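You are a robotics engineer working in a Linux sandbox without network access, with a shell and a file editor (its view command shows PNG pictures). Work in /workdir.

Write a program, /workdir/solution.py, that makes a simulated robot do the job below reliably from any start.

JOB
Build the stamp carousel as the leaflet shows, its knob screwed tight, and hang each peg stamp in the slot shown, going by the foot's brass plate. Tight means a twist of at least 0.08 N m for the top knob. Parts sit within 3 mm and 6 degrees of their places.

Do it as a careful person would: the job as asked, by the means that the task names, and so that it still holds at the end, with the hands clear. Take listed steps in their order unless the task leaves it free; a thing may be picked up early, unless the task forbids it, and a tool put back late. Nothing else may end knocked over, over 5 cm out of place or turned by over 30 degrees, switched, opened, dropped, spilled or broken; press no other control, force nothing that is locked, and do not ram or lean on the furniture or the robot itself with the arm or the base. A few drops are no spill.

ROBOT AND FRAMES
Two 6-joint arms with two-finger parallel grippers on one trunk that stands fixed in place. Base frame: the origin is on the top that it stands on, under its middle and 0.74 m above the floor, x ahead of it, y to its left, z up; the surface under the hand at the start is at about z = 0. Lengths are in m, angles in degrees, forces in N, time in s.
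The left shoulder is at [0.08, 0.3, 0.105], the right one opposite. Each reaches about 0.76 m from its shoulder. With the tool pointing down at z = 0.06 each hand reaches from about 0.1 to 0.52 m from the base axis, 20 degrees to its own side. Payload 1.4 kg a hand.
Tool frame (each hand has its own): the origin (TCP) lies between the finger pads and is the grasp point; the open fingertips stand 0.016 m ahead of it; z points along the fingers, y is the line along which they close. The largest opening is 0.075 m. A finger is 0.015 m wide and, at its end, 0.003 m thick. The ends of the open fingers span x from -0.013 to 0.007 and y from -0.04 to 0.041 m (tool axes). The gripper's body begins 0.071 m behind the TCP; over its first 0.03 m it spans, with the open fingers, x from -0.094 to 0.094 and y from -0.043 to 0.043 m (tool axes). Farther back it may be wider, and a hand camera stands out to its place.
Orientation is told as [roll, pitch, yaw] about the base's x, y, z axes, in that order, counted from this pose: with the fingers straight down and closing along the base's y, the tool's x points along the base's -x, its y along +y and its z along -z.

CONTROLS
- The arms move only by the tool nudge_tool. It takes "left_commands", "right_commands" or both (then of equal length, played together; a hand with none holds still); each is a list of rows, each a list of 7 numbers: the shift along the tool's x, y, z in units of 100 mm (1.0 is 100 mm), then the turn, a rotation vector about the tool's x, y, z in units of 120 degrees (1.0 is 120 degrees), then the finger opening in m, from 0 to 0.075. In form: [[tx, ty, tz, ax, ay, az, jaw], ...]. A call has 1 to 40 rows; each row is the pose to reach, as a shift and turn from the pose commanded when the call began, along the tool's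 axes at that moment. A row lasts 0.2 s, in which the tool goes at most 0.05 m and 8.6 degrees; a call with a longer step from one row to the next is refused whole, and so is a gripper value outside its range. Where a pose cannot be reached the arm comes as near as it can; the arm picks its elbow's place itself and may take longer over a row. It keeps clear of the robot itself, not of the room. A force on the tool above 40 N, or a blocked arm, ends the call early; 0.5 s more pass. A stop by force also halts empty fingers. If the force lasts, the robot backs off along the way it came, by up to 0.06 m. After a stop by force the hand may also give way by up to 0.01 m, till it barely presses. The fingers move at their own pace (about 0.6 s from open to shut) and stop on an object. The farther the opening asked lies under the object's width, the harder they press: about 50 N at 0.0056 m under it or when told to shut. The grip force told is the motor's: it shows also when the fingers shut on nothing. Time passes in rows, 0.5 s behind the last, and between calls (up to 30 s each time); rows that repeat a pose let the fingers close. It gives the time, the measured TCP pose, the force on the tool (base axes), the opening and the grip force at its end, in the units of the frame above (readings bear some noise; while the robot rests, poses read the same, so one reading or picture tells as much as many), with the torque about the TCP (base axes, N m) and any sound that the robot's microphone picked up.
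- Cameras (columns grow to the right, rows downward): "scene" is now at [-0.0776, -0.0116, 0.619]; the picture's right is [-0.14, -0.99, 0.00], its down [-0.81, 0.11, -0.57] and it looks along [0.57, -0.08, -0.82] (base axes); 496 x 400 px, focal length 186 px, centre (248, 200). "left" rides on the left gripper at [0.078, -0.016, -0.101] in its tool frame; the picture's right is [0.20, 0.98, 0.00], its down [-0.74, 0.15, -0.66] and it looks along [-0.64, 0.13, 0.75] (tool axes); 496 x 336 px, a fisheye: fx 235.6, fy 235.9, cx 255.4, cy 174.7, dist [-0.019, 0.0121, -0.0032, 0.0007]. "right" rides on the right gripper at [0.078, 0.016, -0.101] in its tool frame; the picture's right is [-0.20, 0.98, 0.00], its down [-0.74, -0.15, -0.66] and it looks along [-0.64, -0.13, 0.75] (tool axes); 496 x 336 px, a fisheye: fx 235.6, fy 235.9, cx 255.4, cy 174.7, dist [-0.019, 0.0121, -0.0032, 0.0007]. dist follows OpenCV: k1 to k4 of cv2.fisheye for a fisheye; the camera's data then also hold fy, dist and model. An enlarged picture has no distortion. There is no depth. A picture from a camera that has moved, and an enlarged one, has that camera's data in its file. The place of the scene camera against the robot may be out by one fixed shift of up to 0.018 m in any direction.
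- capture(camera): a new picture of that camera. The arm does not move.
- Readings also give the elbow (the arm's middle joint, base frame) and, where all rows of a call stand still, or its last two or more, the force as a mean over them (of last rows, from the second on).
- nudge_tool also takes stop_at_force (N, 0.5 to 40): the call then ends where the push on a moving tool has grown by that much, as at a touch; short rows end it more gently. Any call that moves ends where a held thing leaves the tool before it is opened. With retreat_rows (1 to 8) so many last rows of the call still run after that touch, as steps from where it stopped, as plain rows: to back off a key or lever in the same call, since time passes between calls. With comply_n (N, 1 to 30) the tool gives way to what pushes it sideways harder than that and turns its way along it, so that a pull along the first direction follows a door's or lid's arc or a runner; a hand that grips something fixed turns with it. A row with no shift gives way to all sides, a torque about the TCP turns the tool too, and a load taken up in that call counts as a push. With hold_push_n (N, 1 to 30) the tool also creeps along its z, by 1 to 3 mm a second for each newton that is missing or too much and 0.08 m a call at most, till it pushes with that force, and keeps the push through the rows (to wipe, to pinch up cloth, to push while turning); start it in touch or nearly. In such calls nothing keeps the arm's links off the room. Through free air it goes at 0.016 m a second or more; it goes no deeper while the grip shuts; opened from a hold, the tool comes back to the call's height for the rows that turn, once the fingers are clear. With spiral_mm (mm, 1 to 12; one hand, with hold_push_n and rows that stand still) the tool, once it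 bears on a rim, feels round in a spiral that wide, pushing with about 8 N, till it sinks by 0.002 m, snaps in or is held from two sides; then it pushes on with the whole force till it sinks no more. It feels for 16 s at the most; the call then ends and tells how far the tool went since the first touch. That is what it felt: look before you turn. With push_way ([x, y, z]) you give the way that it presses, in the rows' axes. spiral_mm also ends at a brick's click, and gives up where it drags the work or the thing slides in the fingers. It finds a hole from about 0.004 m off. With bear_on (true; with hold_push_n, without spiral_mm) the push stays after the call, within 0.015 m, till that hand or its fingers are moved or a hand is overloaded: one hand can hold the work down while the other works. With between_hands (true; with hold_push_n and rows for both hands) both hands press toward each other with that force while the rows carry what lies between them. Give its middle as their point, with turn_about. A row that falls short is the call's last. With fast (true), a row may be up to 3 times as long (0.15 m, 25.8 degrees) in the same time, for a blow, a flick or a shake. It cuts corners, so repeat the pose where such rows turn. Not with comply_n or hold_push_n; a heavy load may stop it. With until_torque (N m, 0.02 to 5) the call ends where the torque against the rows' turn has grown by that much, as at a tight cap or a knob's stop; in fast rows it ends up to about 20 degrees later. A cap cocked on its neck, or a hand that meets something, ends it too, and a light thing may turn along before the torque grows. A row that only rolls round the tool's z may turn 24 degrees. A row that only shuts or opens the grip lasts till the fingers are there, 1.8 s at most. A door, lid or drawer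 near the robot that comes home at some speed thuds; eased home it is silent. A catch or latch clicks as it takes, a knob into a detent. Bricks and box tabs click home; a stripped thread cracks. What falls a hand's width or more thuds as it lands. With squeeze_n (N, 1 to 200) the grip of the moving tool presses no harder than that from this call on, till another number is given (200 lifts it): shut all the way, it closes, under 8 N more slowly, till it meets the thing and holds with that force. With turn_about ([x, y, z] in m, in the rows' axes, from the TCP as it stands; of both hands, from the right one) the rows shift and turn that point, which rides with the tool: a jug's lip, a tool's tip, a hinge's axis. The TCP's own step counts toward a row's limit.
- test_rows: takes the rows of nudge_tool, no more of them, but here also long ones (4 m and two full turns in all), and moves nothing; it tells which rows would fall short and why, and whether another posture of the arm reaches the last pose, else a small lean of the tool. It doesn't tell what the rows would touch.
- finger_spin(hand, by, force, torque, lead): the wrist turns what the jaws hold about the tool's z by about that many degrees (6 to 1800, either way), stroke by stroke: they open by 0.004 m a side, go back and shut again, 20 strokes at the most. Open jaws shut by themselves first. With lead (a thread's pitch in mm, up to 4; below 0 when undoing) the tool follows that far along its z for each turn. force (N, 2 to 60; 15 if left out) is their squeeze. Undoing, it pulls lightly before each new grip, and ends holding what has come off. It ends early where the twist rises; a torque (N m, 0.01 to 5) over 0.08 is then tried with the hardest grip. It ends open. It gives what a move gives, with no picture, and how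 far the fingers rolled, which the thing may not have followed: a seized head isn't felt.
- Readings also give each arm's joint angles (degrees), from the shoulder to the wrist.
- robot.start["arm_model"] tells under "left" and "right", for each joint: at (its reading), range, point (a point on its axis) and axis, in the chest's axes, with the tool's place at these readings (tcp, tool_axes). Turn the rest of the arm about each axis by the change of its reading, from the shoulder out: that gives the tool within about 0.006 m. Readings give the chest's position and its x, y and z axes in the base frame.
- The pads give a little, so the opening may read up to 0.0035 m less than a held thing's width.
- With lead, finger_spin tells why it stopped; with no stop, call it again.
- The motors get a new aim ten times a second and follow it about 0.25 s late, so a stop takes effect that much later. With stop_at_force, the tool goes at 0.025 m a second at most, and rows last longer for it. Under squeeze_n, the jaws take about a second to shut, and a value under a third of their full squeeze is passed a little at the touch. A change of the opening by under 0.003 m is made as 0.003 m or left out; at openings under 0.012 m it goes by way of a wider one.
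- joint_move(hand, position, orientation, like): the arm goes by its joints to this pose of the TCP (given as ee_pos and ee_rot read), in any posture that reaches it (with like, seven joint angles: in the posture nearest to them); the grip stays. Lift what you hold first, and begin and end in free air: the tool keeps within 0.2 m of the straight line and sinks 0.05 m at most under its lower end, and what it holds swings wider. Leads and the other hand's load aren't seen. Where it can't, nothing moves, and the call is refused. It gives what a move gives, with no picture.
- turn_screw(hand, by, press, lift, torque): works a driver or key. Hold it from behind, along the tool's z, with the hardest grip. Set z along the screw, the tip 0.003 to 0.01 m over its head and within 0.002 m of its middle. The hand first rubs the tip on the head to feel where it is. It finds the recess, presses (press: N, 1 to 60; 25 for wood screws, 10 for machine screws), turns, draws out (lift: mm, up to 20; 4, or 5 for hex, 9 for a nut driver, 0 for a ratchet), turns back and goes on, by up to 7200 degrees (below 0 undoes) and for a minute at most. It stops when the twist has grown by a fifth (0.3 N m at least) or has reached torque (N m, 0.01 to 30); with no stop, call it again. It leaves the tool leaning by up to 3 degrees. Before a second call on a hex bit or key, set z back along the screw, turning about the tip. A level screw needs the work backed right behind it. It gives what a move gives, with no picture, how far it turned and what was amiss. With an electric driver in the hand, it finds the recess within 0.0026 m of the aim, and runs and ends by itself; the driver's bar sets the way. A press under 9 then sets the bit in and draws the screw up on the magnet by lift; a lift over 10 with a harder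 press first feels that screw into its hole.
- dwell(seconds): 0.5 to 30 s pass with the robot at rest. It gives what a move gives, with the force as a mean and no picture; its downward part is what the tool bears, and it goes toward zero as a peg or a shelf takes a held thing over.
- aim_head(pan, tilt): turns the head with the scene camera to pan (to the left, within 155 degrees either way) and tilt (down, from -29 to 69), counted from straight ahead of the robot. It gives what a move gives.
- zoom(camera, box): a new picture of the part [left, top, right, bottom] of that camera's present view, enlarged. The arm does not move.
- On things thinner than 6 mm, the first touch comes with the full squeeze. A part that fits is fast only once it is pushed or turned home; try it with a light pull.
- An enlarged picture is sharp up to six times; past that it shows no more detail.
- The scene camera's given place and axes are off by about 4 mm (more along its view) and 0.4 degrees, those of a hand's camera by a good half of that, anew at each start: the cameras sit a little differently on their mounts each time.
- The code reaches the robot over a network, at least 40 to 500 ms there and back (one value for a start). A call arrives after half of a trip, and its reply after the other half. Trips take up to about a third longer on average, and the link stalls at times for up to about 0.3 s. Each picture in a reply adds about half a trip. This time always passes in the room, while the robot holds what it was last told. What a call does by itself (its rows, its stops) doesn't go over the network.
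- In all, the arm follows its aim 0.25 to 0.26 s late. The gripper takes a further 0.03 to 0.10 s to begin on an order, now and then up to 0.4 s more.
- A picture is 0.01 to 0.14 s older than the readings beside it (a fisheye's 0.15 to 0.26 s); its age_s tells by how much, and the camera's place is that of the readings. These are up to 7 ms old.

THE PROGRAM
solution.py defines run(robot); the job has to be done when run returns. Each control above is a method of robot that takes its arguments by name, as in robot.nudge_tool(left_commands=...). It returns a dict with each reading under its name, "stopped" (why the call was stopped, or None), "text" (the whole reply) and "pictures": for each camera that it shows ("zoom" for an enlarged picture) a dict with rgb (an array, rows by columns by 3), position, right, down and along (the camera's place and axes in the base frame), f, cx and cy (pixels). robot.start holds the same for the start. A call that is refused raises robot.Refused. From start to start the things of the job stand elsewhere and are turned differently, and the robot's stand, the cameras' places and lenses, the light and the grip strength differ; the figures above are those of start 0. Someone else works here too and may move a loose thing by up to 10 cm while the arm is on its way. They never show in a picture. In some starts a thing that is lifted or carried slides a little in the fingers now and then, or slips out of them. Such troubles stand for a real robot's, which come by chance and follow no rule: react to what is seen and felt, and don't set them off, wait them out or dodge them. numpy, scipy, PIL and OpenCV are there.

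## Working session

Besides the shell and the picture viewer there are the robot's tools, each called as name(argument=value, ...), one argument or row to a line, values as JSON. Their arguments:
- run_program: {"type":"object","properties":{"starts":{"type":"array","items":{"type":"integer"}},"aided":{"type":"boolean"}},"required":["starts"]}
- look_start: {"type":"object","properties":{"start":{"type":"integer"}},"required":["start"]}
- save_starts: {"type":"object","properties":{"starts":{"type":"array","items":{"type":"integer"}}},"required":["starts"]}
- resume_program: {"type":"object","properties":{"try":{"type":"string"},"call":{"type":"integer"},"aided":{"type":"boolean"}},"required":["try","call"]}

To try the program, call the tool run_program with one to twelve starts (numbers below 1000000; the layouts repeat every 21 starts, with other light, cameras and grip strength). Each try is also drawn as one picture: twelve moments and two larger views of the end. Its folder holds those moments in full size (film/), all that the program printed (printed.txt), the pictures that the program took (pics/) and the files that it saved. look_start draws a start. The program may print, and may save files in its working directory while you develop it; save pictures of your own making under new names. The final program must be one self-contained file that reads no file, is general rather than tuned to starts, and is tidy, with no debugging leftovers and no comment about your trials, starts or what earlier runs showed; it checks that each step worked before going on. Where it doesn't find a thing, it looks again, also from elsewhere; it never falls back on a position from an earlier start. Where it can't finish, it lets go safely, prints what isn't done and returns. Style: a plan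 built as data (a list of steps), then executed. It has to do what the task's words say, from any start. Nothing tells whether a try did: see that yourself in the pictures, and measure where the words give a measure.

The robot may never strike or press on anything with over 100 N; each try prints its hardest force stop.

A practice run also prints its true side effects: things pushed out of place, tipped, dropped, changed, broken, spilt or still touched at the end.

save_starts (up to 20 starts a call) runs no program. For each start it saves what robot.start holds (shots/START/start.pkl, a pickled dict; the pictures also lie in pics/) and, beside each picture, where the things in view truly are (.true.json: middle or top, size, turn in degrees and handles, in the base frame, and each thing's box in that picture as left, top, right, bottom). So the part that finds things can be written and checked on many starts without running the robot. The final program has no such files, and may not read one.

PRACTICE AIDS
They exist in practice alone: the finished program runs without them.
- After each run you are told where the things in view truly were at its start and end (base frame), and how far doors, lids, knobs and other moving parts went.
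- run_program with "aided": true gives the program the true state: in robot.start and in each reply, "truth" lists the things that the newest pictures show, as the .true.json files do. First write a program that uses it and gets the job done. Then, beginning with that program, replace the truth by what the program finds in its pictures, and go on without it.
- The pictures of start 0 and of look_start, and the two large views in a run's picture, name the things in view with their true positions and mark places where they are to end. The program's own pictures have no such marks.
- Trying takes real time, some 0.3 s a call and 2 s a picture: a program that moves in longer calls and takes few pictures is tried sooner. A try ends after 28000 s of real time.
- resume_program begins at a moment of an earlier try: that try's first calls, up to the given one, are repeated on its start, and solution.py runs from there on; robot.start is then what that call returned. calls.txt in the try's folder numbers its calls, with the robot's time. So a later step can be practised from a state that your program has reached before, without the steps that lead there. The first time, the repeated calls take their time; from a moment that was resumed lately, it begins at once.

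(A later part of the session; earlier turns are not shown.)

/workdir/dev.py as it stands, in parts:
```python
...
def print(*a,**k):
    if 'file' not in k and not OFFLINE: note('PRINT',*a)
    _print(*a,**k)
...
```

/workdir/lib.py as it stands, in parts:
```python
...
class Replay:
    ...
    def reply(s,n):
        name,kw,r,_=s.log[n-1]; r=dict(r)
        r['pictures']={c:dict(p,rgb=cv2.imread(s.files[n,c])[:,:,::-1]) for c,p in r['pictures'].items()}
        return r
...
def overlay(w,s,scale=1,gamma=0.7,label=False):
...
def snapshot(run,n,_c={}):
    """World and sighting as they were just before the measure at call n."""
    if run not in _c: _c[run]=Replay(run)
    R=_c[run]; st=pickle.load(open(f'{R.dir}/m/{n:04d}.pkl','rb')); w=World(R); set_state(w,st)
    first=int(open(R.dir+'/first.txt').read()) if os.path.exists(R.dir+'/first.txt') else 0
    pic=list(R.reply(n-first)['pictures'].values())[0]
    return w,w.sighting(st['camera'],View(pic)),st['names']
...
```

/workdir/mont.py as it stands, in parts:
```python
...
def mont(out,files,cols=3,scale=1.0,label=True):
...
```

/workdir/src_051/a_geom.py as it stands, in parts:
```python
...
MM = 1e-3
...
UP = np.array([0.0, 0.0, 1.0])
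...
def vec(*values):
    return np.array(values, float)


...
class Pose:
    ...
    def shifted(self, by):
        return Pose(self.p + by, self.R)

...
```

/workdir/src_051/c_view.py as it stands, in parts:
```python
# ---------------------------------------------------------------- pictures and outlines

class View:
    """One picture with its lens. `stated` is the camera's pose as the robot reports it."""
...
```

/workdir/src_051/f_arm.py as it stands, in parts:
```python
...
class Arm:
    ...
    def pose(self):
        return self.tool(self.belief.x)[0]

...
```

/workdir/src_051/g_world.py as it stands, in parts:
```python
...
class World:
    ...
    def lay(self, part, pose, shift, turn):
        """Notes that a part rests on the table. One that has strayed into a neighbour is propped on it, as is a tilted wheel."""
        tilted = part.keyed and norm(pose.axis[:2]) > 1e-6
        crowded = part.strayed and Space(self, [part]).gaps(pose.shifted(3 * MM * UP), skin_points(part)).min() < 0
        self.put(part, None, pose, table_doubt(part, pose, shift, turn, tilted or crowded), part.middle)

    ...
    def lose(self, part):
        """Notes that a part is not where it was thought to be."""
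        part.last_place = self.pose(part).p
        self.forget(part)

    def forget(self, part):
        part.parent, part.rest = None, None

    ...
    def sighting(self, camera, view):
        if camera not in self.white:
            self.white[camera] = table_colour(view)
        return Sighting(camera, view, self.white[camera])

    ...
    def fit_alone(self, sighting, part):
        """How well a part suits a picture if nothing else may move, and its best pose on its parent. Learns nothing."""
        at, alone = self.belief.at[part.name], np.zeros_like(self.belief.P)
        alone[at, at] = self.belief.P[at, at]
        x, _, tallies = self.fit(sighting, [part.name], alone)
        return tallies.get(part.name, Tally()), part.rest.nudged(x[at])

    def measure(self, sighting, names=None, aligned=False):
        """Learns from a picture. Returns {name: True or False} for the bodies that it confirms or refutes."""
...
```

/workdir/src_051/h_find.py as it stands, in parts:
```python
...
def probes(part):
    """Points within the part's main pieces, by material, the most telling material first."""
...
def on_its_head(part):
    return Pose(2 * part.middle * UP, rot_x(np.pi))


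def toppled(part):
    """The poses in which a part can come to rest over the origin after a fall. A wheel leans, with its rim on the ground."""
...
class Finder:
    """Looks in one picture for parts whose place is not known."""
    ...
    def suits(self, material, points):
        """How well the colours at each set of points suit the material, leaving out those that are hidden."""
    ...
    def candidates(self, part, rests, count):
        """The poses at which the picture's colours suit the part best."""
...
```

View /workdir/runs/051_start148/film.png

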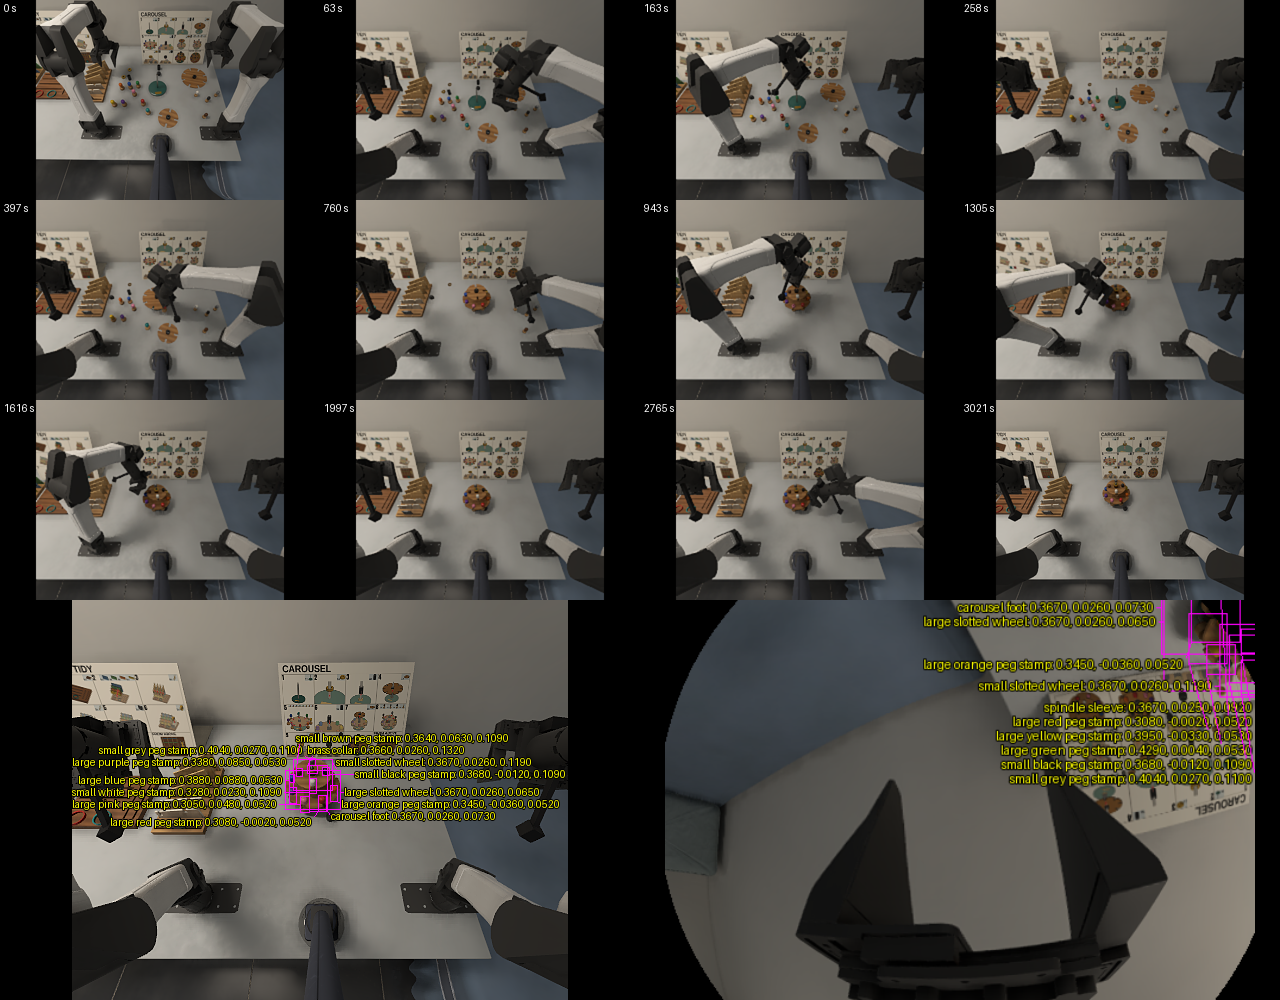

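```bash
cd /workdir; cat src/l_look.py | sed -n 1,159p; awk 'NR>=698 && NR<=707' runs/051_start148/dev.txt | sed 's/ T=\[[^]]*\]//; s/  */ /g' | cut -c1-170;  awk 'NR>=1195 && NR<=1214' runs/051_start148/dev.txt | sed 's/ T=\[[^]]*\]//; s/  */ /g' | cut -c1-170
```

```text
# ---------------------------------------------------------------- looking

# Places from which the left hand's camera overlooks the table: x, y, z, yaw, tilt. The right hand's are mirrored.
LOOKOUTS = ((0.24, 0.22, 0.19, -45, 18), (0.39, 0.18, 0.19, -80, 29), (0.36, 0.09, 0.21, 10, 26),
            (0.23, 0.02, 0.19, -10, 22), (0.21, 0.12, 0.18, -85, 18))


class Looker(Mover):
    """Keeps track of where the parts are. `steady` holds those that were looked for anew and found where they had been."""

    def __init__(self, world):
        super().__init__(world)
        self.steady = set()

    def seek(self, sighting):
        """Looks in a picture for the missing parts, and closer where a hand's wide view leaves a doubt. Returns such places."""
        world, missing = self.world, self.world.unknown()
        leads = Finder(world, sighting, WORK_AREA).find(missing, 0.66) if missing else []
        for part, place in leads:
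            if sighting.camera != 'scene' and not part.known:
                self.finder_at(sighting.camera, part, place).find([part], 0.64)
        refound = [part for part in missing if part.known and part.last_place is not None]
        self.steady -= set(missing)
        self.steady |= {part for part in refound if norm(world.pose(part).p - part.last_place) < 4 * MM}
        return [place for _, place in leads]

    def finder_at(self, camera, part, place):
        """A finder for an enlarged picture of one place where a part may be."""
        sighting = self.world.zoom(camera, place, max(0.13, 3 * part.radius))
        return Finder(self.world, sighting, place[:2, None] + vec(-0.045, 0.045))

    def review(self, sighting):
        """Learns from a picture and seeks the loose parts that have left their places. Returns those."""
        world = self.world
        seen = world.measure(sighting)
        built = [seen.get(part.name) for part in world.parts.values() if part.mounted or part is world.foot]
        seen['foot'] = any(built) or False not in built
        gone = [part for part in world.parts.values() if part.loose and seen.get(part.name) is False and part not in self.steady]
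        for part in gone:
            world.lose(part)
        if gone:
            self.seek(sighting)
        return [part for part in gone if part not in self.steady]

    def look(self, arm):
        """A look round before the hand goes in among the parts."""
        moved = self.review(self.world.capture(arm.name))
        if moved:
            raise Trouble(' and '.join(part.name for part in moved) + ' not found in its place')

    def hover(self, arm, tool, opening):
        """Brings one open hand to a pose, with the other out of the way unless it holds something out, and looks round."""
        if not self.load(self.other(arm)):
            self.park(self.other(arm))
        self.travel(arm, tool, opening)
        self.look(arm)

    def peer(self, arm, part, point, width=0.085):
        """A close look at a point. Tells whether the part is where it is thought to be: True, False, or None for unclear."""
        return self.world.measure(self.world.zoom(arm.name, point, width)).get(part.name)

    def lookouts(self):
        """Arms and poses from which their cameras overlook the table."""
        for arm, (x, y, z, yaw, tilt) in product(self.arms, LOOKOUTS):
            pose = Pose([x, y * arm.side, z], tool_axes(yaw * arm.side * DEG, tilt * DEG))
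            if Space(self.world).gaps(pose, hand_balls(arm, OPEN)).min() > 15 * MM and joint_margin(arm.joints_for(pose)) > DEG:
                yield arm, pose

    def viewpoints(self, point, without=()):
        """Arms and poses from which their cameras have close sights of a point, from different sides, the freest first."""
        space, options, views = Space(self.world, without), [], []
        for arm, yaw, back, tilt in product(self.arms, SPINS[::2], (0, 0.04, 0.08), (22, 44)):
            tool = Pose(point + 0.075 * UP - back * level(yaw), tool_axes(yaw, tilt * DEG))
            cost = unease(arm, [(space, tool, hand_balls(arm, OPEN))]) + 6 * space.screening(tool(arm.mount.p), point)
            options.append((cost + back / 0.02 + tilt / 10, arm, tool, unit(tool(arm.mount.p) - point)))
        for cost, arm, tool, sight in sorted(options, key=lambda option: option[0]):
            if cost < np.inf and all(sight @ other < 0.7 for *_, other in views):
                views.append((arm, tool, sight))
        return [view[:2] for view in views]

    def search_round(self, leads):
        """Arms and poses for a search: close to the doubtful places, over the table, and all round the foot."""
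        world = self.world
        yield from (view for place in leads for view in self.viewpoints(place)[:1])
        yield from self.lookouts()
        for angle in SPINS[2::4] if world.foot.known else ():
            yield from self.viewpoints(world.pose(world.foot).p + 0.075 * level(angle) + 0.013 * UP)[:1]

    def look_from(self, arm, pose):
        self.park(self.other(arm))
        self.travel(arm, pose, OPEN)
        return self.world.capture(arm.name)

    def get_ready(self):
        """Finds the parts, and learns where the cameras and hands truly are."""
        world = self.world
        world.call('aim_head', pan=0, tilt=55)
        self.park_both()
        world.capture('scene')
        self.seek(world.panorama())
        for part in world.parts.values():
            if part.known:
                world.lay(part, world.pose(part), 2.5, 1.5)
        world.belief.reset('scene', SCENE_DOUBT, world.belief.x[world.belief.at['scene']])
        for arm, pose in self.lookouts():
            sighting = self.look_from(arm, pose)
            world.measure(sighting, ['rim 1', 'rim -1'])
            world.measure(sighting)
            self.seek(sighting)
        self.survey()
        if not world.foot.known:
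            raise Trouble('the foot is not found')
        world.fence = fence_around([world.pose(part).p[:2] for part in world.parts.values() if part.known])

    def survey(self):
        """Looks over the table from the head, and from the hands as long as a part is missing."""
        self.park_both()
        sighting = self.world.panorama()
        self.review(sighting)
        leads = self.seek(sighting)
        if not any(part.keyed for part in self.world.unknown()):
            self.world.clutter = Finder(self.world, sighting, WORK_AREA).clutter()
        for arm, pose in self.search_round(leads) if self.world.unknown() else ():
            if not self.load(arm):
                sighting = self.look_from(arm, pose)
                self.world.measure(sighting)
                self.seek(sighting)
                if not self.world.unknown():
                    break
        self.park_both()

    def examine(self, part):
        """Looks closely at a part that may have toppled, and again from another side: one outline can suit several poses."""
        world, middle, guesses = self.world, self.world.pose(part)(part.middle * UP), []
        views = self.viewpoints(middle, [part]) if part.strayed and not part.keyed and part not in self.steady else []
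        for (arm, tool), least in zip(views, (0.45, 0.85)):
            self.steady.add(part)
            self.hover(arm, tool, OPEN)
            world.lose(part)
            guesses = self.finder_at(arm.name, part, middle).ranking(part, guesses)
            if not guesses or guesses[0][0] < least:
                raise Trouble(f'{part.name} is not under the hand')
            world.lay(part, guesses[0][1], 3, 5)

    def square_hole(self, wheel):
        """Looks which way the wheel's square hole is turned; eight slots leave that open by 45 degrees."""
        world, top = self.world, DIM[wheel.name]['h'] * MM
        views = self.viewpoints(world.pose(wheel)(wheel.middle * UP), [wheel])
        if not views:
            raise Trouble(f'{wheel.name} is out of reach')
        arm, tool = views[0]
        self.hover(arm, tool, OPEN)
        sighting = world.zoom(arm.name, world.pose(wheel)(top * UP), 0.05)
        world.measure(sighting)
        camera = world.camera(arm.name, sighting.view, world.belief.x)[0]
        ring = np.array([circle(radius * MM, top, 64) for radius in (4.7, 5.0, 5.3)])
        light = sample(sighting.image, sighting.view.project((camera.inverse() @ world.pose(wheel))(ring))).mean((0, 2))
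        if light @ np.cos(4 * np.arange(64) * 2 * np.pi / 64) < 0:
            wheel.rest = wheel.rest @ Pose(R=rot_z(np.pi / 4))
find right knob:0.70@[275.3 -18.4 12.7][ 0.4 -0.9 0. ]
630 move right 17 t=1398.5 at=[ 216.5 -359.4 253.1] miss=[ 2.8 -0.8 -4.5 0. 0.2 -0.3] w=74.6 F=[1.0, 0.2, 1.2] 
631 move right 15 t=1402.7 at=[259.1 -64.6 89.9] miss=[ 1. 0.5 -2.1 -0.2 -0.1 -0.1] w=74.6 F=[0.2, 0.4, 0.8] 
632 see right full n=121 low=foot:0.46/12,white:0.63/6,knob:0.58/10 dtool=[ 0.3 -0.1 -0.3 -0.1 -0.2 0.1]
 rank knob 0.55@[264.1 10.8 14. ][-0.7 -0.7 -0.1] 0.54@[264.4 10.3 12.2][-0.6 0.8 0.1] 0.53@[261.5 10. 13.4][-0.1 -1. 0.2]
634 move right 11 t=1413.4 at=[318.6 -99.3 85.5] miss=[1.2 0.6 2.6 0.1 0.4 0.3] w=74.6 F=[-0.6, -0.3, -0.5] 
635 see right full n=114 low=foot:0.58/21,white:0.58/7 dtool=[ 1. -0.4 0.6 -0.1 -0.1 -0.2]
 rank knob 0.75@[265. 7.5 13.4][ 0.6 -0.8 -0. ] 0.75@[261.5 7.2 12. ][ 0.3 -0.9 0.2] 0.63@[266.3 6.2 11.1][ 1. 0.2 -0. ]
PRINT the knob: knob is not under the hand
637 move right 20 t=1421.5 at=[ 220.1 -358.7 250. ] miss=[-1.1 -0.9 -0.6 0.2 0.1 -0.5] w=74.6 F=[-0.2, -0.2, 0.9] 
===== knob left tilt -138 spin 150 cost 1.2/0.4 at [264.2 21.3 23.5] out [0. 0. 0.]
971 move left 28 t=2883.3 at=[255.7 17.4 85.5] miss=[-0.3 -1.4 0. 0.2 0.6 -0. ] w=41.3 F=[0.3, -0.5, 1.1] 
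972 see left full n=145 low=collar2:0.33/8,knob:0.00/19! dtool=[ 0.2 -0.1 -0.5 0. 0.4 0.1]
973 move left 7 t=2886.7 at=[256. 15.9 45.4] miss=[-1.4 -0.5 -0.8 0.3 0.1 -0.2] w=41.3 F=[0.3, 0.7, 0.9] 
974 see left zoom n=63 low=knob:0.00/90! dtool=[-0.3 -0.1 -0.2 -0. 0. 0.1]
PRINT the knob: knob is not under the hand
975 move left 8 t=2890.0 at=[255.2 15.8 84.1] miss=[-0.5 -0.3 1.5 0. 0.2 0.3] w=41.3 F=[-0.1, 1.1, 0.0] 
976 move left 28 t=2896.6 at=[218. 358.2 251.6] miss=[ 2.1 1.9 -1.3 -0.1 -0.4 0.3] w=41.3 F=[-0.1, -0.2, 0.3] 
982 see scene zoom n=320 low=
 rank knob 0.62@[299.7 30.5 12.4][ 0.2 0.2 -1. ] 0.54@[300.5 29.8 12.7][-1. 0.3 0.1] 0.51@[297. 30.6 13.5][ 0.7 -0.7 0.1]
find scene zoom knob:0.62
983 move right 17 t=2910.5 at=[239.7 -20.5 83.3] miss=[-1.2 -0.4 4. -0. -0.1 -0.2] w=74.6 F=[0.8, -0.9, -0.2] 
984 see right full n=103 low=sleeve1:0.57/7 dtool=[-0.1 -0.4 -0.5 -0.1 0.2 0. ]
 rank knob 0.70@[279.4 -30. 12.9][-0.9 -0.3 0. ] 0.67@[279.4 -29.8 12.9][-0.9 -0.4 0. ] 0.64@[277.7 -30.3 12. ][0. 0. 1.]
find right knob:0.70@[290.2 -24.7 12.9][-0.9 -0.4 0. ]
985 move right 17 t=2919.9 at=[ 220. -357.3 250.7] miss=[ 0.1 -2.4 -0.2 0.1 0.2 0.2] w=74.6 F=[0.2, 0.6, -0.7] 
986 move right 16 t=2924.2 at=[278.3 -28.8 86. ] miss=[ 1. -1.1 1.9 -0.1 -0.1 -0.1] w=74.6 F=[0.8, 0.8, 0.3] 
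987 see right full n=129 low= dtool=[ 0.1 -0.1 -0.2 -0.2 0.1 0. ]
 rank knob 0.44@[276.3 -31.8 12. ][0. 0. 1.] 0.42@[276.3 -33.5 12.9][0.7 0.7 0. ]
PRINT the knob: knob is not under the hand
```

```bash
cd /workdir && cat > t110.py <<'EOF'
from lib import *
R=Replay(sys.argv[1]); ims=[]
for n in map(int,sys.argv[2:]):
    f=[v for (k,c),v in R.files.items() if k==n]
    if not f: print('none',n); continue
    im=cv2.imread(f[0]); im=(255*(im/255.)**0.5).astype('u1'); im=cv2.resize(im,None,fx=400/im.shape[1],fy=400/im.shape[1],interpolation=cv2.INTER_AREA)
    cv2.putText(im,str(n),(3,16),0,0.6,(0,255,255),1); ims.append(im)
mont('o.png',ims,4)
EOF
python3 t110.py 051_start148 632 633 635 636 974 984 987 988; grep -n "rank knob" runs/051_start148/dev.txt | sed 's/  */ /g' | awk -F: '$1>1000' | cut -c1-150 | head -12
```

```text
1004: rank knob 0.58@[267.4 -29.6 12.9][-0.9 0.5 0. ] 0.49@[265.9 -25.6 12. ][0.1 0. 1. ] 0.48@[262.2 -22.7 10.8][ 0.7 0.7 -0.1]
1006: rank knob 0.41@[267.6 -14.2 12.9][1. 0.1 0. ]
1010: rank knob 0.66@[280.6 -29.8 12.9][ 0.3 -0.9 0. ] 0.65@[279. -26.3 9.9][0.2 0.1 1. ] 0.57@[280.9 -31.1 12. ][0. 0. 1.]
1012: rank knob 0.69@[278.5 -27.5 11.3][-0. 0. -1.] 0.55@[278.8 -28.5 11. ][0.1 0. 1. ] 0.51@[278.6 -21.7 10.6][-0.9 -0.3 0. ]
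1017: rank knob 0.55@[263.7 14.8 14.5][-0.3 -0. -1. ] 0.50@[261.4 11.7 12.8][-0. -0.9 0.3] 0.46@[261.8 8.9 12.7][ 0.5 -0.9 0. ]
1020: rank knob 0.79@[265.4 11.4 10.7][-0.3 -0.9 0.3] 0.78@[263.2 11. 12.2][-0. -0. -1.] 0.76@[265.7 5. 12.6][-0.9 -0.4 0. ]
1024: rank knob 0.50@[136.8 348. 12. ][0. 0. 1.] 0.45@[ 138. -350.9 12.9][-0.7 0.7 0. ] 0.45@[ 137.3 -355.9 12.9][0.4 0.9 0. ]
1028: rank knob 0.46@[143.8 383.3 12.9][ 0.9 -0.5 0. ]
1041: rank knob 0.41@[381.7 61.3 13. ][-1. 0.1 0.1]
1049: rank knob 0.43@[265.1 -32.3 12.3][-0. 0.1 -1. ]
1051: rank knob 0.71@[277.5 -28.4 11.5][-0. -0.1 1. ] 0.58@[275. -27.2 15. ][ 0.9 -0.5 -0. ] 0.49@[274.6 -27.2 15.1][-0.4 -0.9 -0.1]
1056: rank knob 0.48@[263.3 13.9 14.7][-0.2 0. -1. ] 0.45@[263.2 9.1 11.3][-0.5 0.9 -0. ] 0.44@[261.5 6.5 13.6][ 0.6 -0.8 -0. ]
```

View /workdir/o.png

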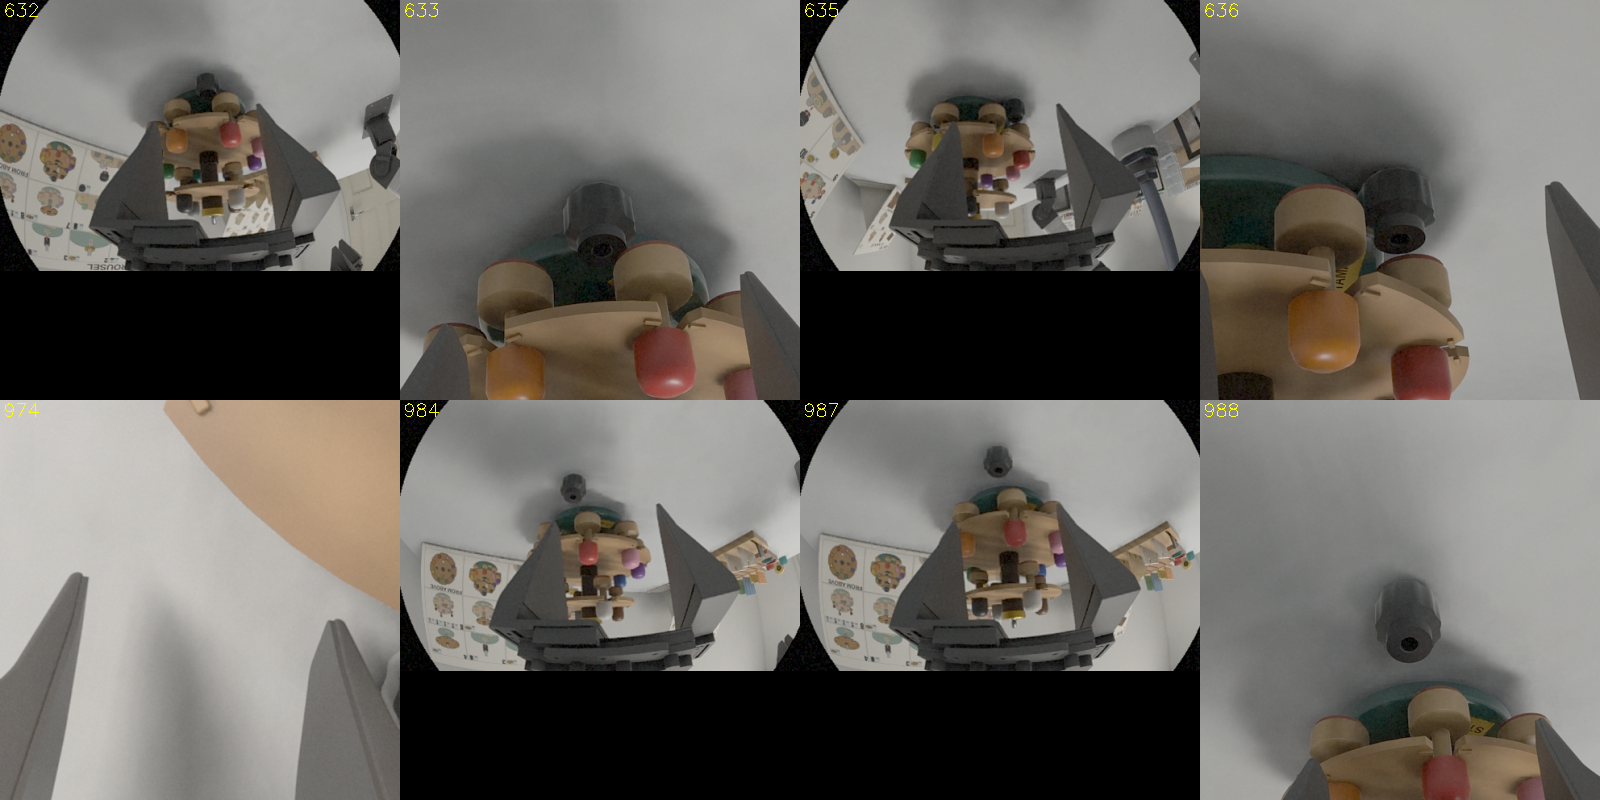

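```bash
cd /workdir && cat > t111.py <<'EOF'
from lib import *
run='051_start148'; R=Replay(run); ims=[]
for full,zoom in ((987,988),(632,633),(635,636)):
    w,s,_=snapshot(run,full); w.measure(s); part=w.parts['knob']; middle=w.pose(part)(part.middle*UP); w.lose(part)
    z=w.sighting(s.camera,View(list(R.reply(zoom)['pictures'].values())[0]))
    f=Finder(w,z,middle[:2,None]+vec(-0.045,0.045)); print(zoom,'middle',middle*1e3,'foot',w.pose(w.foot).p*1e3)
    for c in f.candidates(part,toppled(part),10)[:4]: print('  cand',c(part.middle*UP)*1e3,c.axis)
    for x,y in ((277,-28),(275,-32),(280,-30)):
        p=on_its_head(part).shifted(vec(x,y,0)*MM); w.lay(part,p,3,10); t,q=w.fit_alone(z,part); w.forget(part)
        print('  true',x,y,'like %.2f share %.2f count %.0f'%(t.likeness,t.share,t.count),'colour %.2f'%min(f.suits(m,q(pts)) for m,pts in probes(part)),q(part.middle*UP)*1e3,q.axis)
    w.lay(part,q,3,10); ims.append(overlay(w,z,gamma=0.5)); w.forget(part)
    ims.append(cv2.cvtColor((255*f.maps['black']).astype('u1'),cv2.COLOR_GRAY2BGR)); ims[-1][f.taken>0,0]=160
mont('o.png',ims,4,0.6)
EOF
python3 t111.py; grep -n "^def likeness" -B14 -A22 src/c_view.py; cat src/d_match.py
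```

```text
988 middle [279.59 -29.93  12.9 ] foot [362.63  23.7    0.  ]
  cand [297.59   9.07  12.9 ] [-0.17  0.98  0.  ]
  cand [291.59  12.07  12.9 ] [0.5  0.87 0.  ]
  cand [279.59 -20.93  12.9 ] [ 0.77 -0.64  0.  ]
  cand [294.59  12.07  12.9 ] [-0.77  0.64  0.  ]
  true 277 -28 like 0.46 share 0.74 count 47 colour 0.92 [280.1  -29.49  12.  ] [ 0. -0. -1.]
  true 275 -32 like 0.46 share 0.65 count 44 colour 0.92 [279.95 -29.61  12.  ] [ 0. -0. -1.]
  true 280 -30 like 0.49 share 0.77 count 48 colour 0.92 [280.23 -29.41  12.  ] [ 0. -0. -1.]
633 middle [278.37 -27.54  11.25] foot [326.33  20.22   0.  ]
  cand [263.37   5.46  12.9 ] [-0.94  0.34  0.  ]
  cand [260.37   8.46  12.9 ] [ 0.17 -0.98  0.  ]
  cand [257.37   5.46  12.9 ] [1. 0. 0.]
  cand [260.37  -0.54  12.9 ] [0.17 0.98 0.  ]
  true 277 -28 like 0.51 share 0.82 count 48 colour 0.95 [281.25 -27.9   10.62] [ 0.05  0.05 -1.  ]
  true 275 -32 like 0.52 share 0.82 count 49 colour 0.94 [280.95 -28.39  11.15] [ 0.05  0.06 -1.  ]
  true 280 -30 like 0.51 share 0.80 count 47 colour 0.95 [281.22 -27.98  10.72] [ 0.05  0.05 -1.  ]
636 middle [264.07  10.81  13.97] foot [326.33  20.24   0.  ]
  cand [273.07 -25.19  12.9 ] [-0.77  0.64  0.  ]
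  cand [279.07 -34.19  12.9 ] [-0.94 -0.34  0.  ]
  cand [273.07 -34.19  12.9 ] [ 0.77 -0.64  0.  ]
  cand [276.07 -34.19  12.9 ] [-0.17 -0.98  0.  ]
  true 277 -28 like 0.55 share 0.80 count 45 colour 0.91 [278.83 -27.64  10.87] [-0.01  0.05 -1.  ]
  true 275 -32 like 0.55 share 0.80 count 46 colour 0.91 [279.   -28.    11.17] [-0.01  0.05 -1.  ]
  true 280 -30 like 0.57 share 0.83 count 47 colour 0.91 [279.11 -28.24  11.38] [-0.01  0.05 -1.  ]
# ---------------------------------------------------------------- colours and edges

# Colours as shares of the table's colour in the same camera.
COLOUR = dict(foot=(0.33, 0.54, 0.49), brass=(0.82, 0.64, 0.27), wood=(0.80, 0.58, 0.38), steel=(0.7, 0.7, 0.7),
              hole=(0.1, 0.1, 0.1), black=(0.22, 0.22, 0.23), finger=(0.27, 0.27, 0.27), hub=(0.22, 0.21, 0.21),
              red=(0.87, 0.26, 0.24), orange=(0.99, 0.50, 0.21), yellow=(1.0, 0.80, 0.22), green=(0.27, 0.62, 0.32),
              teal=(0.21, 0.61, 0.60), blue=(0.25, 0.38, 0.75), purple=(0.49, 0.31, 0.68), pink=(0.98, 0.58, 0.69),
              white=(1.13, 1.10, 1.05), lit=(1.13, 1.10, 1.05), grey=(0.6, 0.6, 0.61), brown=(0.44, 0.29, 0.20),
              rubber=(0.56, 0.28, 0.24), olive=(0.18, 0.24, 0.11))
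BRIGHTNESS = dict(hole=(0.0, 1.0), black=(0.0, 0.36), hub=(0.0, 0.4), finger=(0.0, 0.42), steel=(0.25, 1.6), white=(0.33, 2.0),
                  lit=(0.85, 2.0), grey=(0.36, 0.75), wood=(0.27, 1.1), brown=(0.15, 0.42), rubber=(0.12, 0.6))
GLOSSY = LARGE + ('brown', 'foot', 'brass')


def likeness(rgb, material):
    """0 to 1: how well these colours (shares of the table's) suit the material. Brass is olive where it mirrors the foot."""
    plain = colour_match(rgb, material)
    return np.maximum(plain, colour_match(rgb, 'olive')) if material == 'brass' else plain


def colour_match(rgb, material):
    """0 to 1: how well these colours suit one named colour, in light or shade."""
    light = rgb.mean(-1)
    r, g, b = COLOUR[material]
    mean = (r + g + b) / 3
    low, high = BRIGHTNESS.get(material, (0.5 * mean, 1.7 * mean))
    cost = (np.maximum(low - light, 0) ** 2 + np.maximum(light - high, 0) ** 2) / 0.07 ** 2
    if material == 'hole':
        return np.exp(-0.5 * cost)
    scale = 1 / (light + 0.15)
    u, v = (rgb[..., 0] - rgb[..., 1]) * scale, (rgb[..., 2] - rgb[..., 1]) * scale
    tint = vec(r - g, b - g) / mean
    strength = norm(tint)
    if strength < 0.1:
        return np.exp(-0.5 * (cost + (u * u + v * v) / (0.16 if material == 'hub' else 0.07) ** 2))
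    along = (u * tint[0] + v * tint[1]) / strength
    across = (u * tint[1] - v * tint[0]) / strength
    due = strength * light * scale
    off = np.maximum(np.maximum((0.35 if material == 'foot' else 0.8) * due - along, along - 1.3 * due), 0)
    return np.exp(-0.5 * (cost + (off ** 2 + across ** 2) / (0.04 + 0.04 * strength) ** 2))


def contrast(a, b):
    """Difference of two colours, in which tint counts more than shading."""
    d = a - b
    grey = d.mean(-1)
    return np.sqrt(grey ** 2 + 2.5 * np.sum((d - grey[..., None]) ** 2, -1))


def edge_merit(inside, outside, material, core=None, least=0.03):
    """0 to 1: how well two colours suit an edge of this material. Gloss hides the colour at a rim, but not at its `core`."""
    step = contrast(inside, outside) / (0.25 + 0.5 * (inside.mean(-1) + outside.mean(-1)))
    suits = likeness(inside, material) if core is None else np.maximum(likeness(inside, material), 0.7 * likeness(core, material))
    merit = step ** 2 / (step ** 2 + 0.08 ** 2) * (least + (1 - least) * suits)
    if material == 'hole':
        return merit * (inside.mean(-1) < outside.mean(-1))
    if material == 'white':
        return merit * np.where(inside.mean(-1) > outside.mean(-1), 1.0, 0.4)
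    return merit if material in ('steel', 'grey') else merit * (1 - 0.75 * likeness(outside, material))


def edge_candidates(image, uv, normal, material, reach, depth, keep=3):
    """Offsets along each normal at which an edge of the material may lie, and their merits."""
    steps = np.arange(-reach - 3, reach + 4)
    line = uv[:, None] + steps[:, None] * normal[:, None]
    side = 1.2 * normal[:, None, ::-1] * [1, -1]
    profile = (sample(image, line) + sample(image, line + side) + sample(image, line - side)) / 3
    slope = contrast(profile[:, 2:], profile[:, :-2])[:, 1:-1]
    left, middle, right = slope[:, :-2], slope[:, 1:-1], slope[:, 2:]
    core = sample(image, line[:, 3:-3] - (depth[:, None] * normal)[:, None]) if material in GLOSSY else None
    merit = edge_merit((profile[:, :-6] + profile[:, 1:-5]) / 2, (profile[:, 6:] + profile[:, 5:-1]) / 2, material, core,
                       0.25 if reach <= 6 else 0.03)
    strongest = cv2.dilate(slope.astype(np.float32), np.ones((1, 9), np.uint8))[:, 1:-1]
    merit *= ((middle >= left) & (middle > right)) * (middle / np.maximum(strongest, 1e-6))
    offset = steps[3:-3] + 0.5 * (right - left) / np.maximum(2 * middle - left - right, 1e-6)
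    best = np.argsort(-merit, 1)[:, :keep]
    merit = np.take_along_axis(merit, best, 1)
    return np.where(merit > 0, np.take_along_axis(offset, best, 1), 0.0), merit
```

View /workdir/o.png

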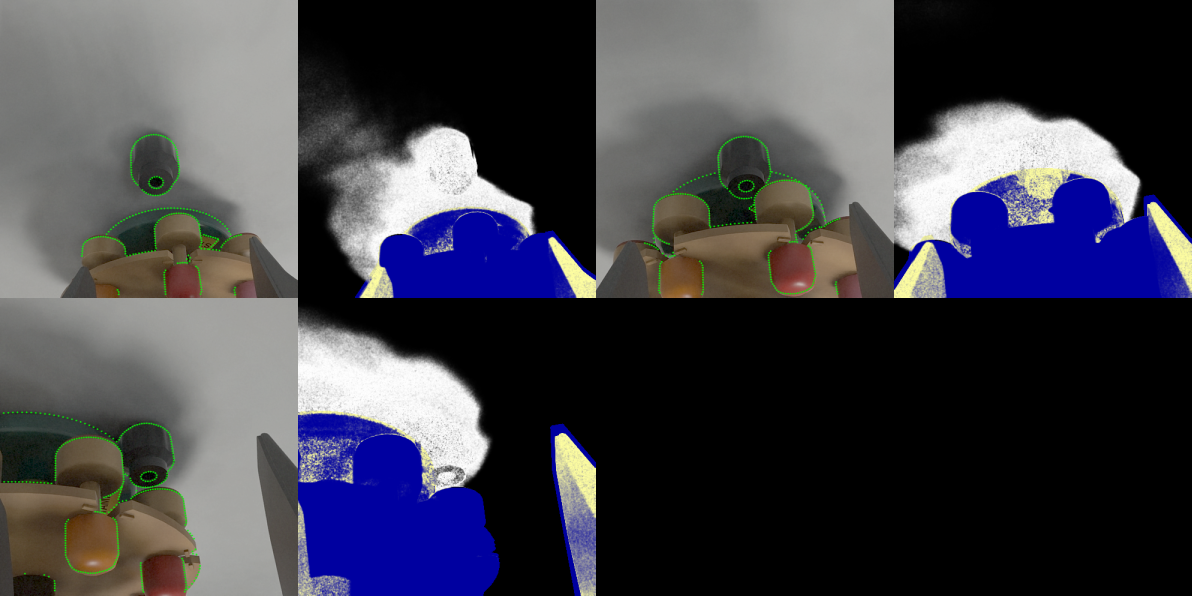

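```bash
cd /workdir; cat > t112.py <<'EOF'
from lib import *
run='051_start148'; R=Replay(run); ims=[]
for full,zoom in ((987,988),(632,633),(635,636)):
    w,s,_=snapshot(run,full)
    z=w.sighting(s.camera,View(list(R.reply(zoom)['pictures'].values())[0])); L=z.image.mean(-1)
    im=cv2.applyColorMap((np.clip(L/0.5,0,1)*255).astype('u1'),cv2.COLORMAP_JET); ims.append(im)
    y={988:265,633:270,636:265}[zoom]; print(zoom,np.round(cv2.blur(L.astype('f4'),(5,5))[y,150:380:10],2))
mont('o.png',ims,3,0.7)
EOF
python3 t112.py; grep -n "def sighting" -A14 src/g_world.py; grep -n "class Tally" -A28 src/*.py | cut -d- -f3-; grep -n "def fit_alone" -A14 src/g_world.py; grep -l knobset *.py | tr '\n' ' '; cat t100.py | head -40
```

```text
988 [0.44 0.44 0.46 0.45 0.42 0.37 0.28 0.22 0.11 0.09 0.1  0.1  0.14 0.15 0.22 0.68 0.74 0.81 0.84 0.88 0.89 0.9  0.92]
633 [0.29 0.25 0.2  0.17 0.14 0.14 0.14 0.08 0.08 0.07 0.07 0.1  0.09 0.08 0.23 0.2  0.23 0.23 0.25 0.27 0.3  0.33 0.37]
636 [0.28 0.3  0.33 0.35 0.36 0.34 0.02 0.02 0.03 0.05 0.07 0.09 0.1  0.11 0.29 0.35 0.43 0.61 0.78 0.9  0.94 0.95 0.95]
191:    def sighting(self, camera, view):
192-        if camera not in self.white:
193-            self.white[camera] = table_colour(view)
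194-        return Sighting(camera, view, self.white[camera])
195-
196-    def capture(self, camera):
197-        self.full_view[camera] = View(self.call('capture', camera=camera)['pictures'][camera])
198-        return self.sighting(camera, self.full_view[camera])
199-
200-    def enlarge(self, camera, low, high):
201-        return self.call('zoom', camera=camera, box=[float(v) for v in (*low, *high)])['pictures']['zoom']
202-
203-    def zoom(self, camera, point, width):
204-        """An enlarged picture that shows about this width around a point."""
205-        view = self.full_view[camera]
src/e_belief.py:54:class Tally:
    """How many samples of a body's outline a picture confirms, contradicts and leaves in doubt.

    `share` is that of the samples with an edge. `likeness` gives half for the edge's colour and half for its closeness.
    """

    def __init__(self, found=0.0, against=0.0, vague=0.0, alike=0.0):
        self.found, self.against, self.count = found, against, found + against + vague
        self.share, self.likeness = found / max(self.count, 1e-9), alike / max(self.count, 1e-9)


class Trace:
    """The outline samples of one body in one picture, and how they move with the unknowns."""

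    def __init__(self, view, name, pieces, camera, camera_slopes, pose, pose_slopes):
        self.name, self.pieces = name, pieces
        self.uv, self.normal, X, self.glossy = (np.concatenate([getattr(o, key)[o.free] for o in pieces])
                                                for key in ('uv', 'normal', 'X', 'glossy'))
        self.material = np.concatenate([[o.piece.material] * o.free.sum() for o in pieces])
        self.weight = np.concatenate([np.full(o.free.sum(), min(1.0, o.spacing / 6)) for o in pieces])
        scale = view.f[0] / np.linalg.norm(X, axis=1)
        roughness = np.concatenate([np.full(o.free.sum(), o.piece.roughness) for o in pieces])
        self.blur, self.depth = np.maximum(1.0, roughness * scale), np.maximum(2.5, 2.2 * MM * scale)
        self.leeway, swell = np.maximum(0.9, 0.4 * MM * scale), np.maximum(0.25, SWELL_DOUBT * scale)
        self.swellings = np.array([swell * (self.material == material) for material in np.unique(self.material)]
                                  + [8 * swell * self.glossy]).T
        lens = np.stack([(view.project(X + 1e-6 * e) - self.uv) / 1e-6 for e in np.eye(3)], -1) @ camera.R.T
        arm = camera(X) - pose.p
        self.flow = np.concatenate([lens, np.cross(arm[:, None], lens)], -1)
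231:    def fit_alone(self, sighting, part):
232-        """How well a part suits a picture if nothing else may move, and its best pose on its parent. Learns nothing."""
233-        at, alone = self.belief.at[part.name], np.zeros_like(self.belief.P)
234-        alone[at, at] = self.belief.P[at, at]
235-        x, _, tallies = self.fit(sighting, [part.name], alone)
236-        return tallies.get(part.name, Tally()), part.rest.nudged(x[at])
237-
238-    def measure(self, sighting, names=None, aligned=False):
239-        """Learns from a picture. Returns {name: True or False} for the bodies that it confirms or refutes."""
240-        names = names or [part.name for part in self.parts.values() if part.known]
241-        x, P, tallies = self.fit(sighting, names, aligned=aligned)
242-        poor = [name for name, tally in tallies.items() if tally.share < 0.6]
243-        if poor:
244-            good, nudged = [name for name in tallies if name not in poor], {}
245-            for name in poor:
t91.py t92.py t93.py from t99 import *
for n in (81,84,87):
    w,z=st(n); c=w.parts['collar2']; p=Pose([.3425,.0371,.012],rot_z(0.66))@on_its_side(c)
    cam=w.camera(z.camera,z.view,w.belief.x)[0]; top=(cam.p-p.p)@p.axis>0
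    px=sample(z.image,z.view.project(cam.inverse()(p(circle(0.010,0.008*top,10)))))
    m=px.mean(1); print(n,'light',m,'\n  r-g',(px[:,0]-px[:,1])/m,'\n  b-g',(px[:,2]-px[:,1])/m,'\n  like',likeness(px,'brass'))
    px=sample(z.image,z.view.project(cam.inverse()(w.pose(w.foot)(circle(0.05,0.012,12))))); m=px.mean(1); print('  foot',np.median(m),np.median((px[:,0]-px[:,1])/m),np.median((px[:,2]-px[:,1])/m))
```

View /workdir/o.png

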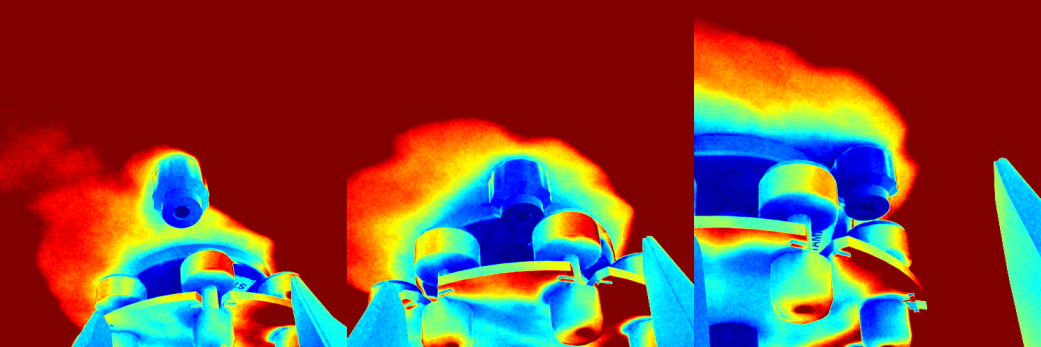

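```bash
cd /workdir && ls && wc -l src/*.py && cat t111.py && cat t112.py
```

```text
T1.pkl
a.txt
b.txt
build.py
c.txt
cal.pkl
d.txt
dev.py
devlib.py
e1.py
e2.py
e3.py
e4.py
ed.py
exp1.py
exp10.py
exp11.py
exp12.py
exp13.py
exp14.py
exp15.py
exp16.py
exp17.py
exp18.py
exp19.py
exp2.py
exp20.py
exp21.py
exp22.py
exp3.py
exp4.py
exp5.py
exp6.py
exp7.py
exp8.py
exp9.py
g.py
k0.pkl
k1.pkl
kin.py
kin0.py
kin_lib.py
knobset.pkl
lg.sh
lib.py
mont.py
o.png
o1.txt
o2.png
o2.txt
ov.sh
p37.py
p38.py
p39.py
p40.py
p41.py
p42.py
p43.py
p44.py
p45.py
p46.py
p47.py
p48.py
p49.py
p50.py
p51.py
pics
plate.pkl
pts.pkl
ready.txt
rows.pkl
runs
sc.pkl
sc1.pkl
sc2.pkl
shots
show.py
slips.py
solution.py
solution_049_clean.py
src
src_028
src_030
src_032
src_036
src_037
src_039
src_040
src_042
src_045
src_049
src_051
src_old1
src_old2
src_pre
start0
sup.pkl
t1.py
t10.py
t100.py
t101.py
t102.py
t103.py
t104.py
t105.py
t106.py
t107.py
t108.py
t109.py
t11.py
t110.py
t111.py
t112.py
t12.py
t13.py
t14.py
t15.py
t16.py
t17.py
t18.py
t19.py
t2.py
t20.py
t21.py
t22.py
t23.py
t24.py
t25.py
t26.py
t27.py
t28.py
t29.py
t3.py
t30.py
t31.py
t32.py
t33.py
t34.py
t35.py
t36.py
t37.py
t38.py
t39.py
t4.py
t40.py
t41.py
t42.py
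t43.py
t44.py
t45.py
t46.py
t47.py
t48.py
t49.py
t5.py
t50.py
t51.py
t52.py
t53.py
t54.py
t55.py
t56.py
t57.py
t58.py
t59.py
t6.py
t60.py
t61.py
t62.py
t63.py
t64.py
t65.py
t66.py
t67.py
t68.py
t69.py
t7.py
t70.py
t71.py
t72.py
t73.py
t74.py
t75.py
t8.py
t80.py
t81.py
t82.py
t83.py
t84.py
t85.py
t86.py
t87.py
t88.py
t89.py
t9.py
t90.py
t91.py
t92.py
t93.py
t94.py
t95.py
t96.py
t97.py
t98.py
t99.py
v.png
vlib.py
vlib2.py
   129 src/a_geom.py
   135 src/b_shapes.py
   198 src/c_view.py
    80 src/d_match.py
   204 src/e_belief.py
   142 src/f_arm.py
   256 src/g_world.py
   163 src/h_find.py
   210 src/i_space.py
   316 src/j_grips.py
   144 src/k_moves.py
   159 src/l_look.py
   370 src/m_work.py
   285 src/n_plan.py
  2791 total
from lib import *
run='051_start148'; R=Replay(run); ims=[]
for full,zoom in ((987,988),(632,633),(635,636)):
    w,s,_=snapshot(run,full); w.measure(s); part=w.parts['knob']; middle=w.pose(part)(part.middle*UP); w.lose(part)
    z=w.sighting(s.camera,View(list(R.reply(zoom)['pictures'].values())[0]))
    f=Finder(w,z,middle[:2,None]+vec(-0.045,0.045)); print(zoom,'middle',middle*1e3,'foot',w.pose(w.foot).p*1e3)
    for c in f.candidates(part,toppled(part),10)[:4]: print('  cand',c(part.middle*UP)*1e3,c.axis)
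    for x,y in ((277,-28),(275,-32),(280,-30)):
        p=on_its_head(part).shifted(vec(x,y,0)*MM); w.lay(part,p,3,10); t,q=w.fit_alone(z,part); w.forget(part)
        print('  true',x,y,'like %.2f share %.2f count %.0f'%(t.likeness,t.share,t.count),'colour %.2f'%min(f.suits(m,q(pts)) for m,pts in probes(part)),q(part.middle*UP)*1e3,q.axis)
    w.lay(part,q,3,10); ims.append(overlay(w,z,gamma=0.5)); w.forget(part)
    ims.append(cv2.cvtColor((255*f.maps['black']).astype('u1'),cv2.COLOR_GRAY2BGR)); ims[-1][f.taken>0,0]=160
mont('o.png',ims,4,0.6)
from lib import *
run='051_start148'; R=Replay(run); ims=[]
for full,zoom in ((987,988),(632,633),(635,636)):
    w,s,_=snapshot(run,full)
    z=w.sighting(s.camera,View(list(R.reply(zoom)['pictures'].values())[0])); L=z.image.mean(-1)
    im=cv2.applyColorMap((np.clip(L/0.5,0,1)*255).astype('u1'),cv2.COLORMAP_JET); ims.append(im)
    y={988:265,633:270,636:265}[zoom]; print(zoom,np.round(cv2.blur(L.astype('f4'),(5,5))[y,150:380:10],2))
mont('o.png',ims,3,0.7)
```

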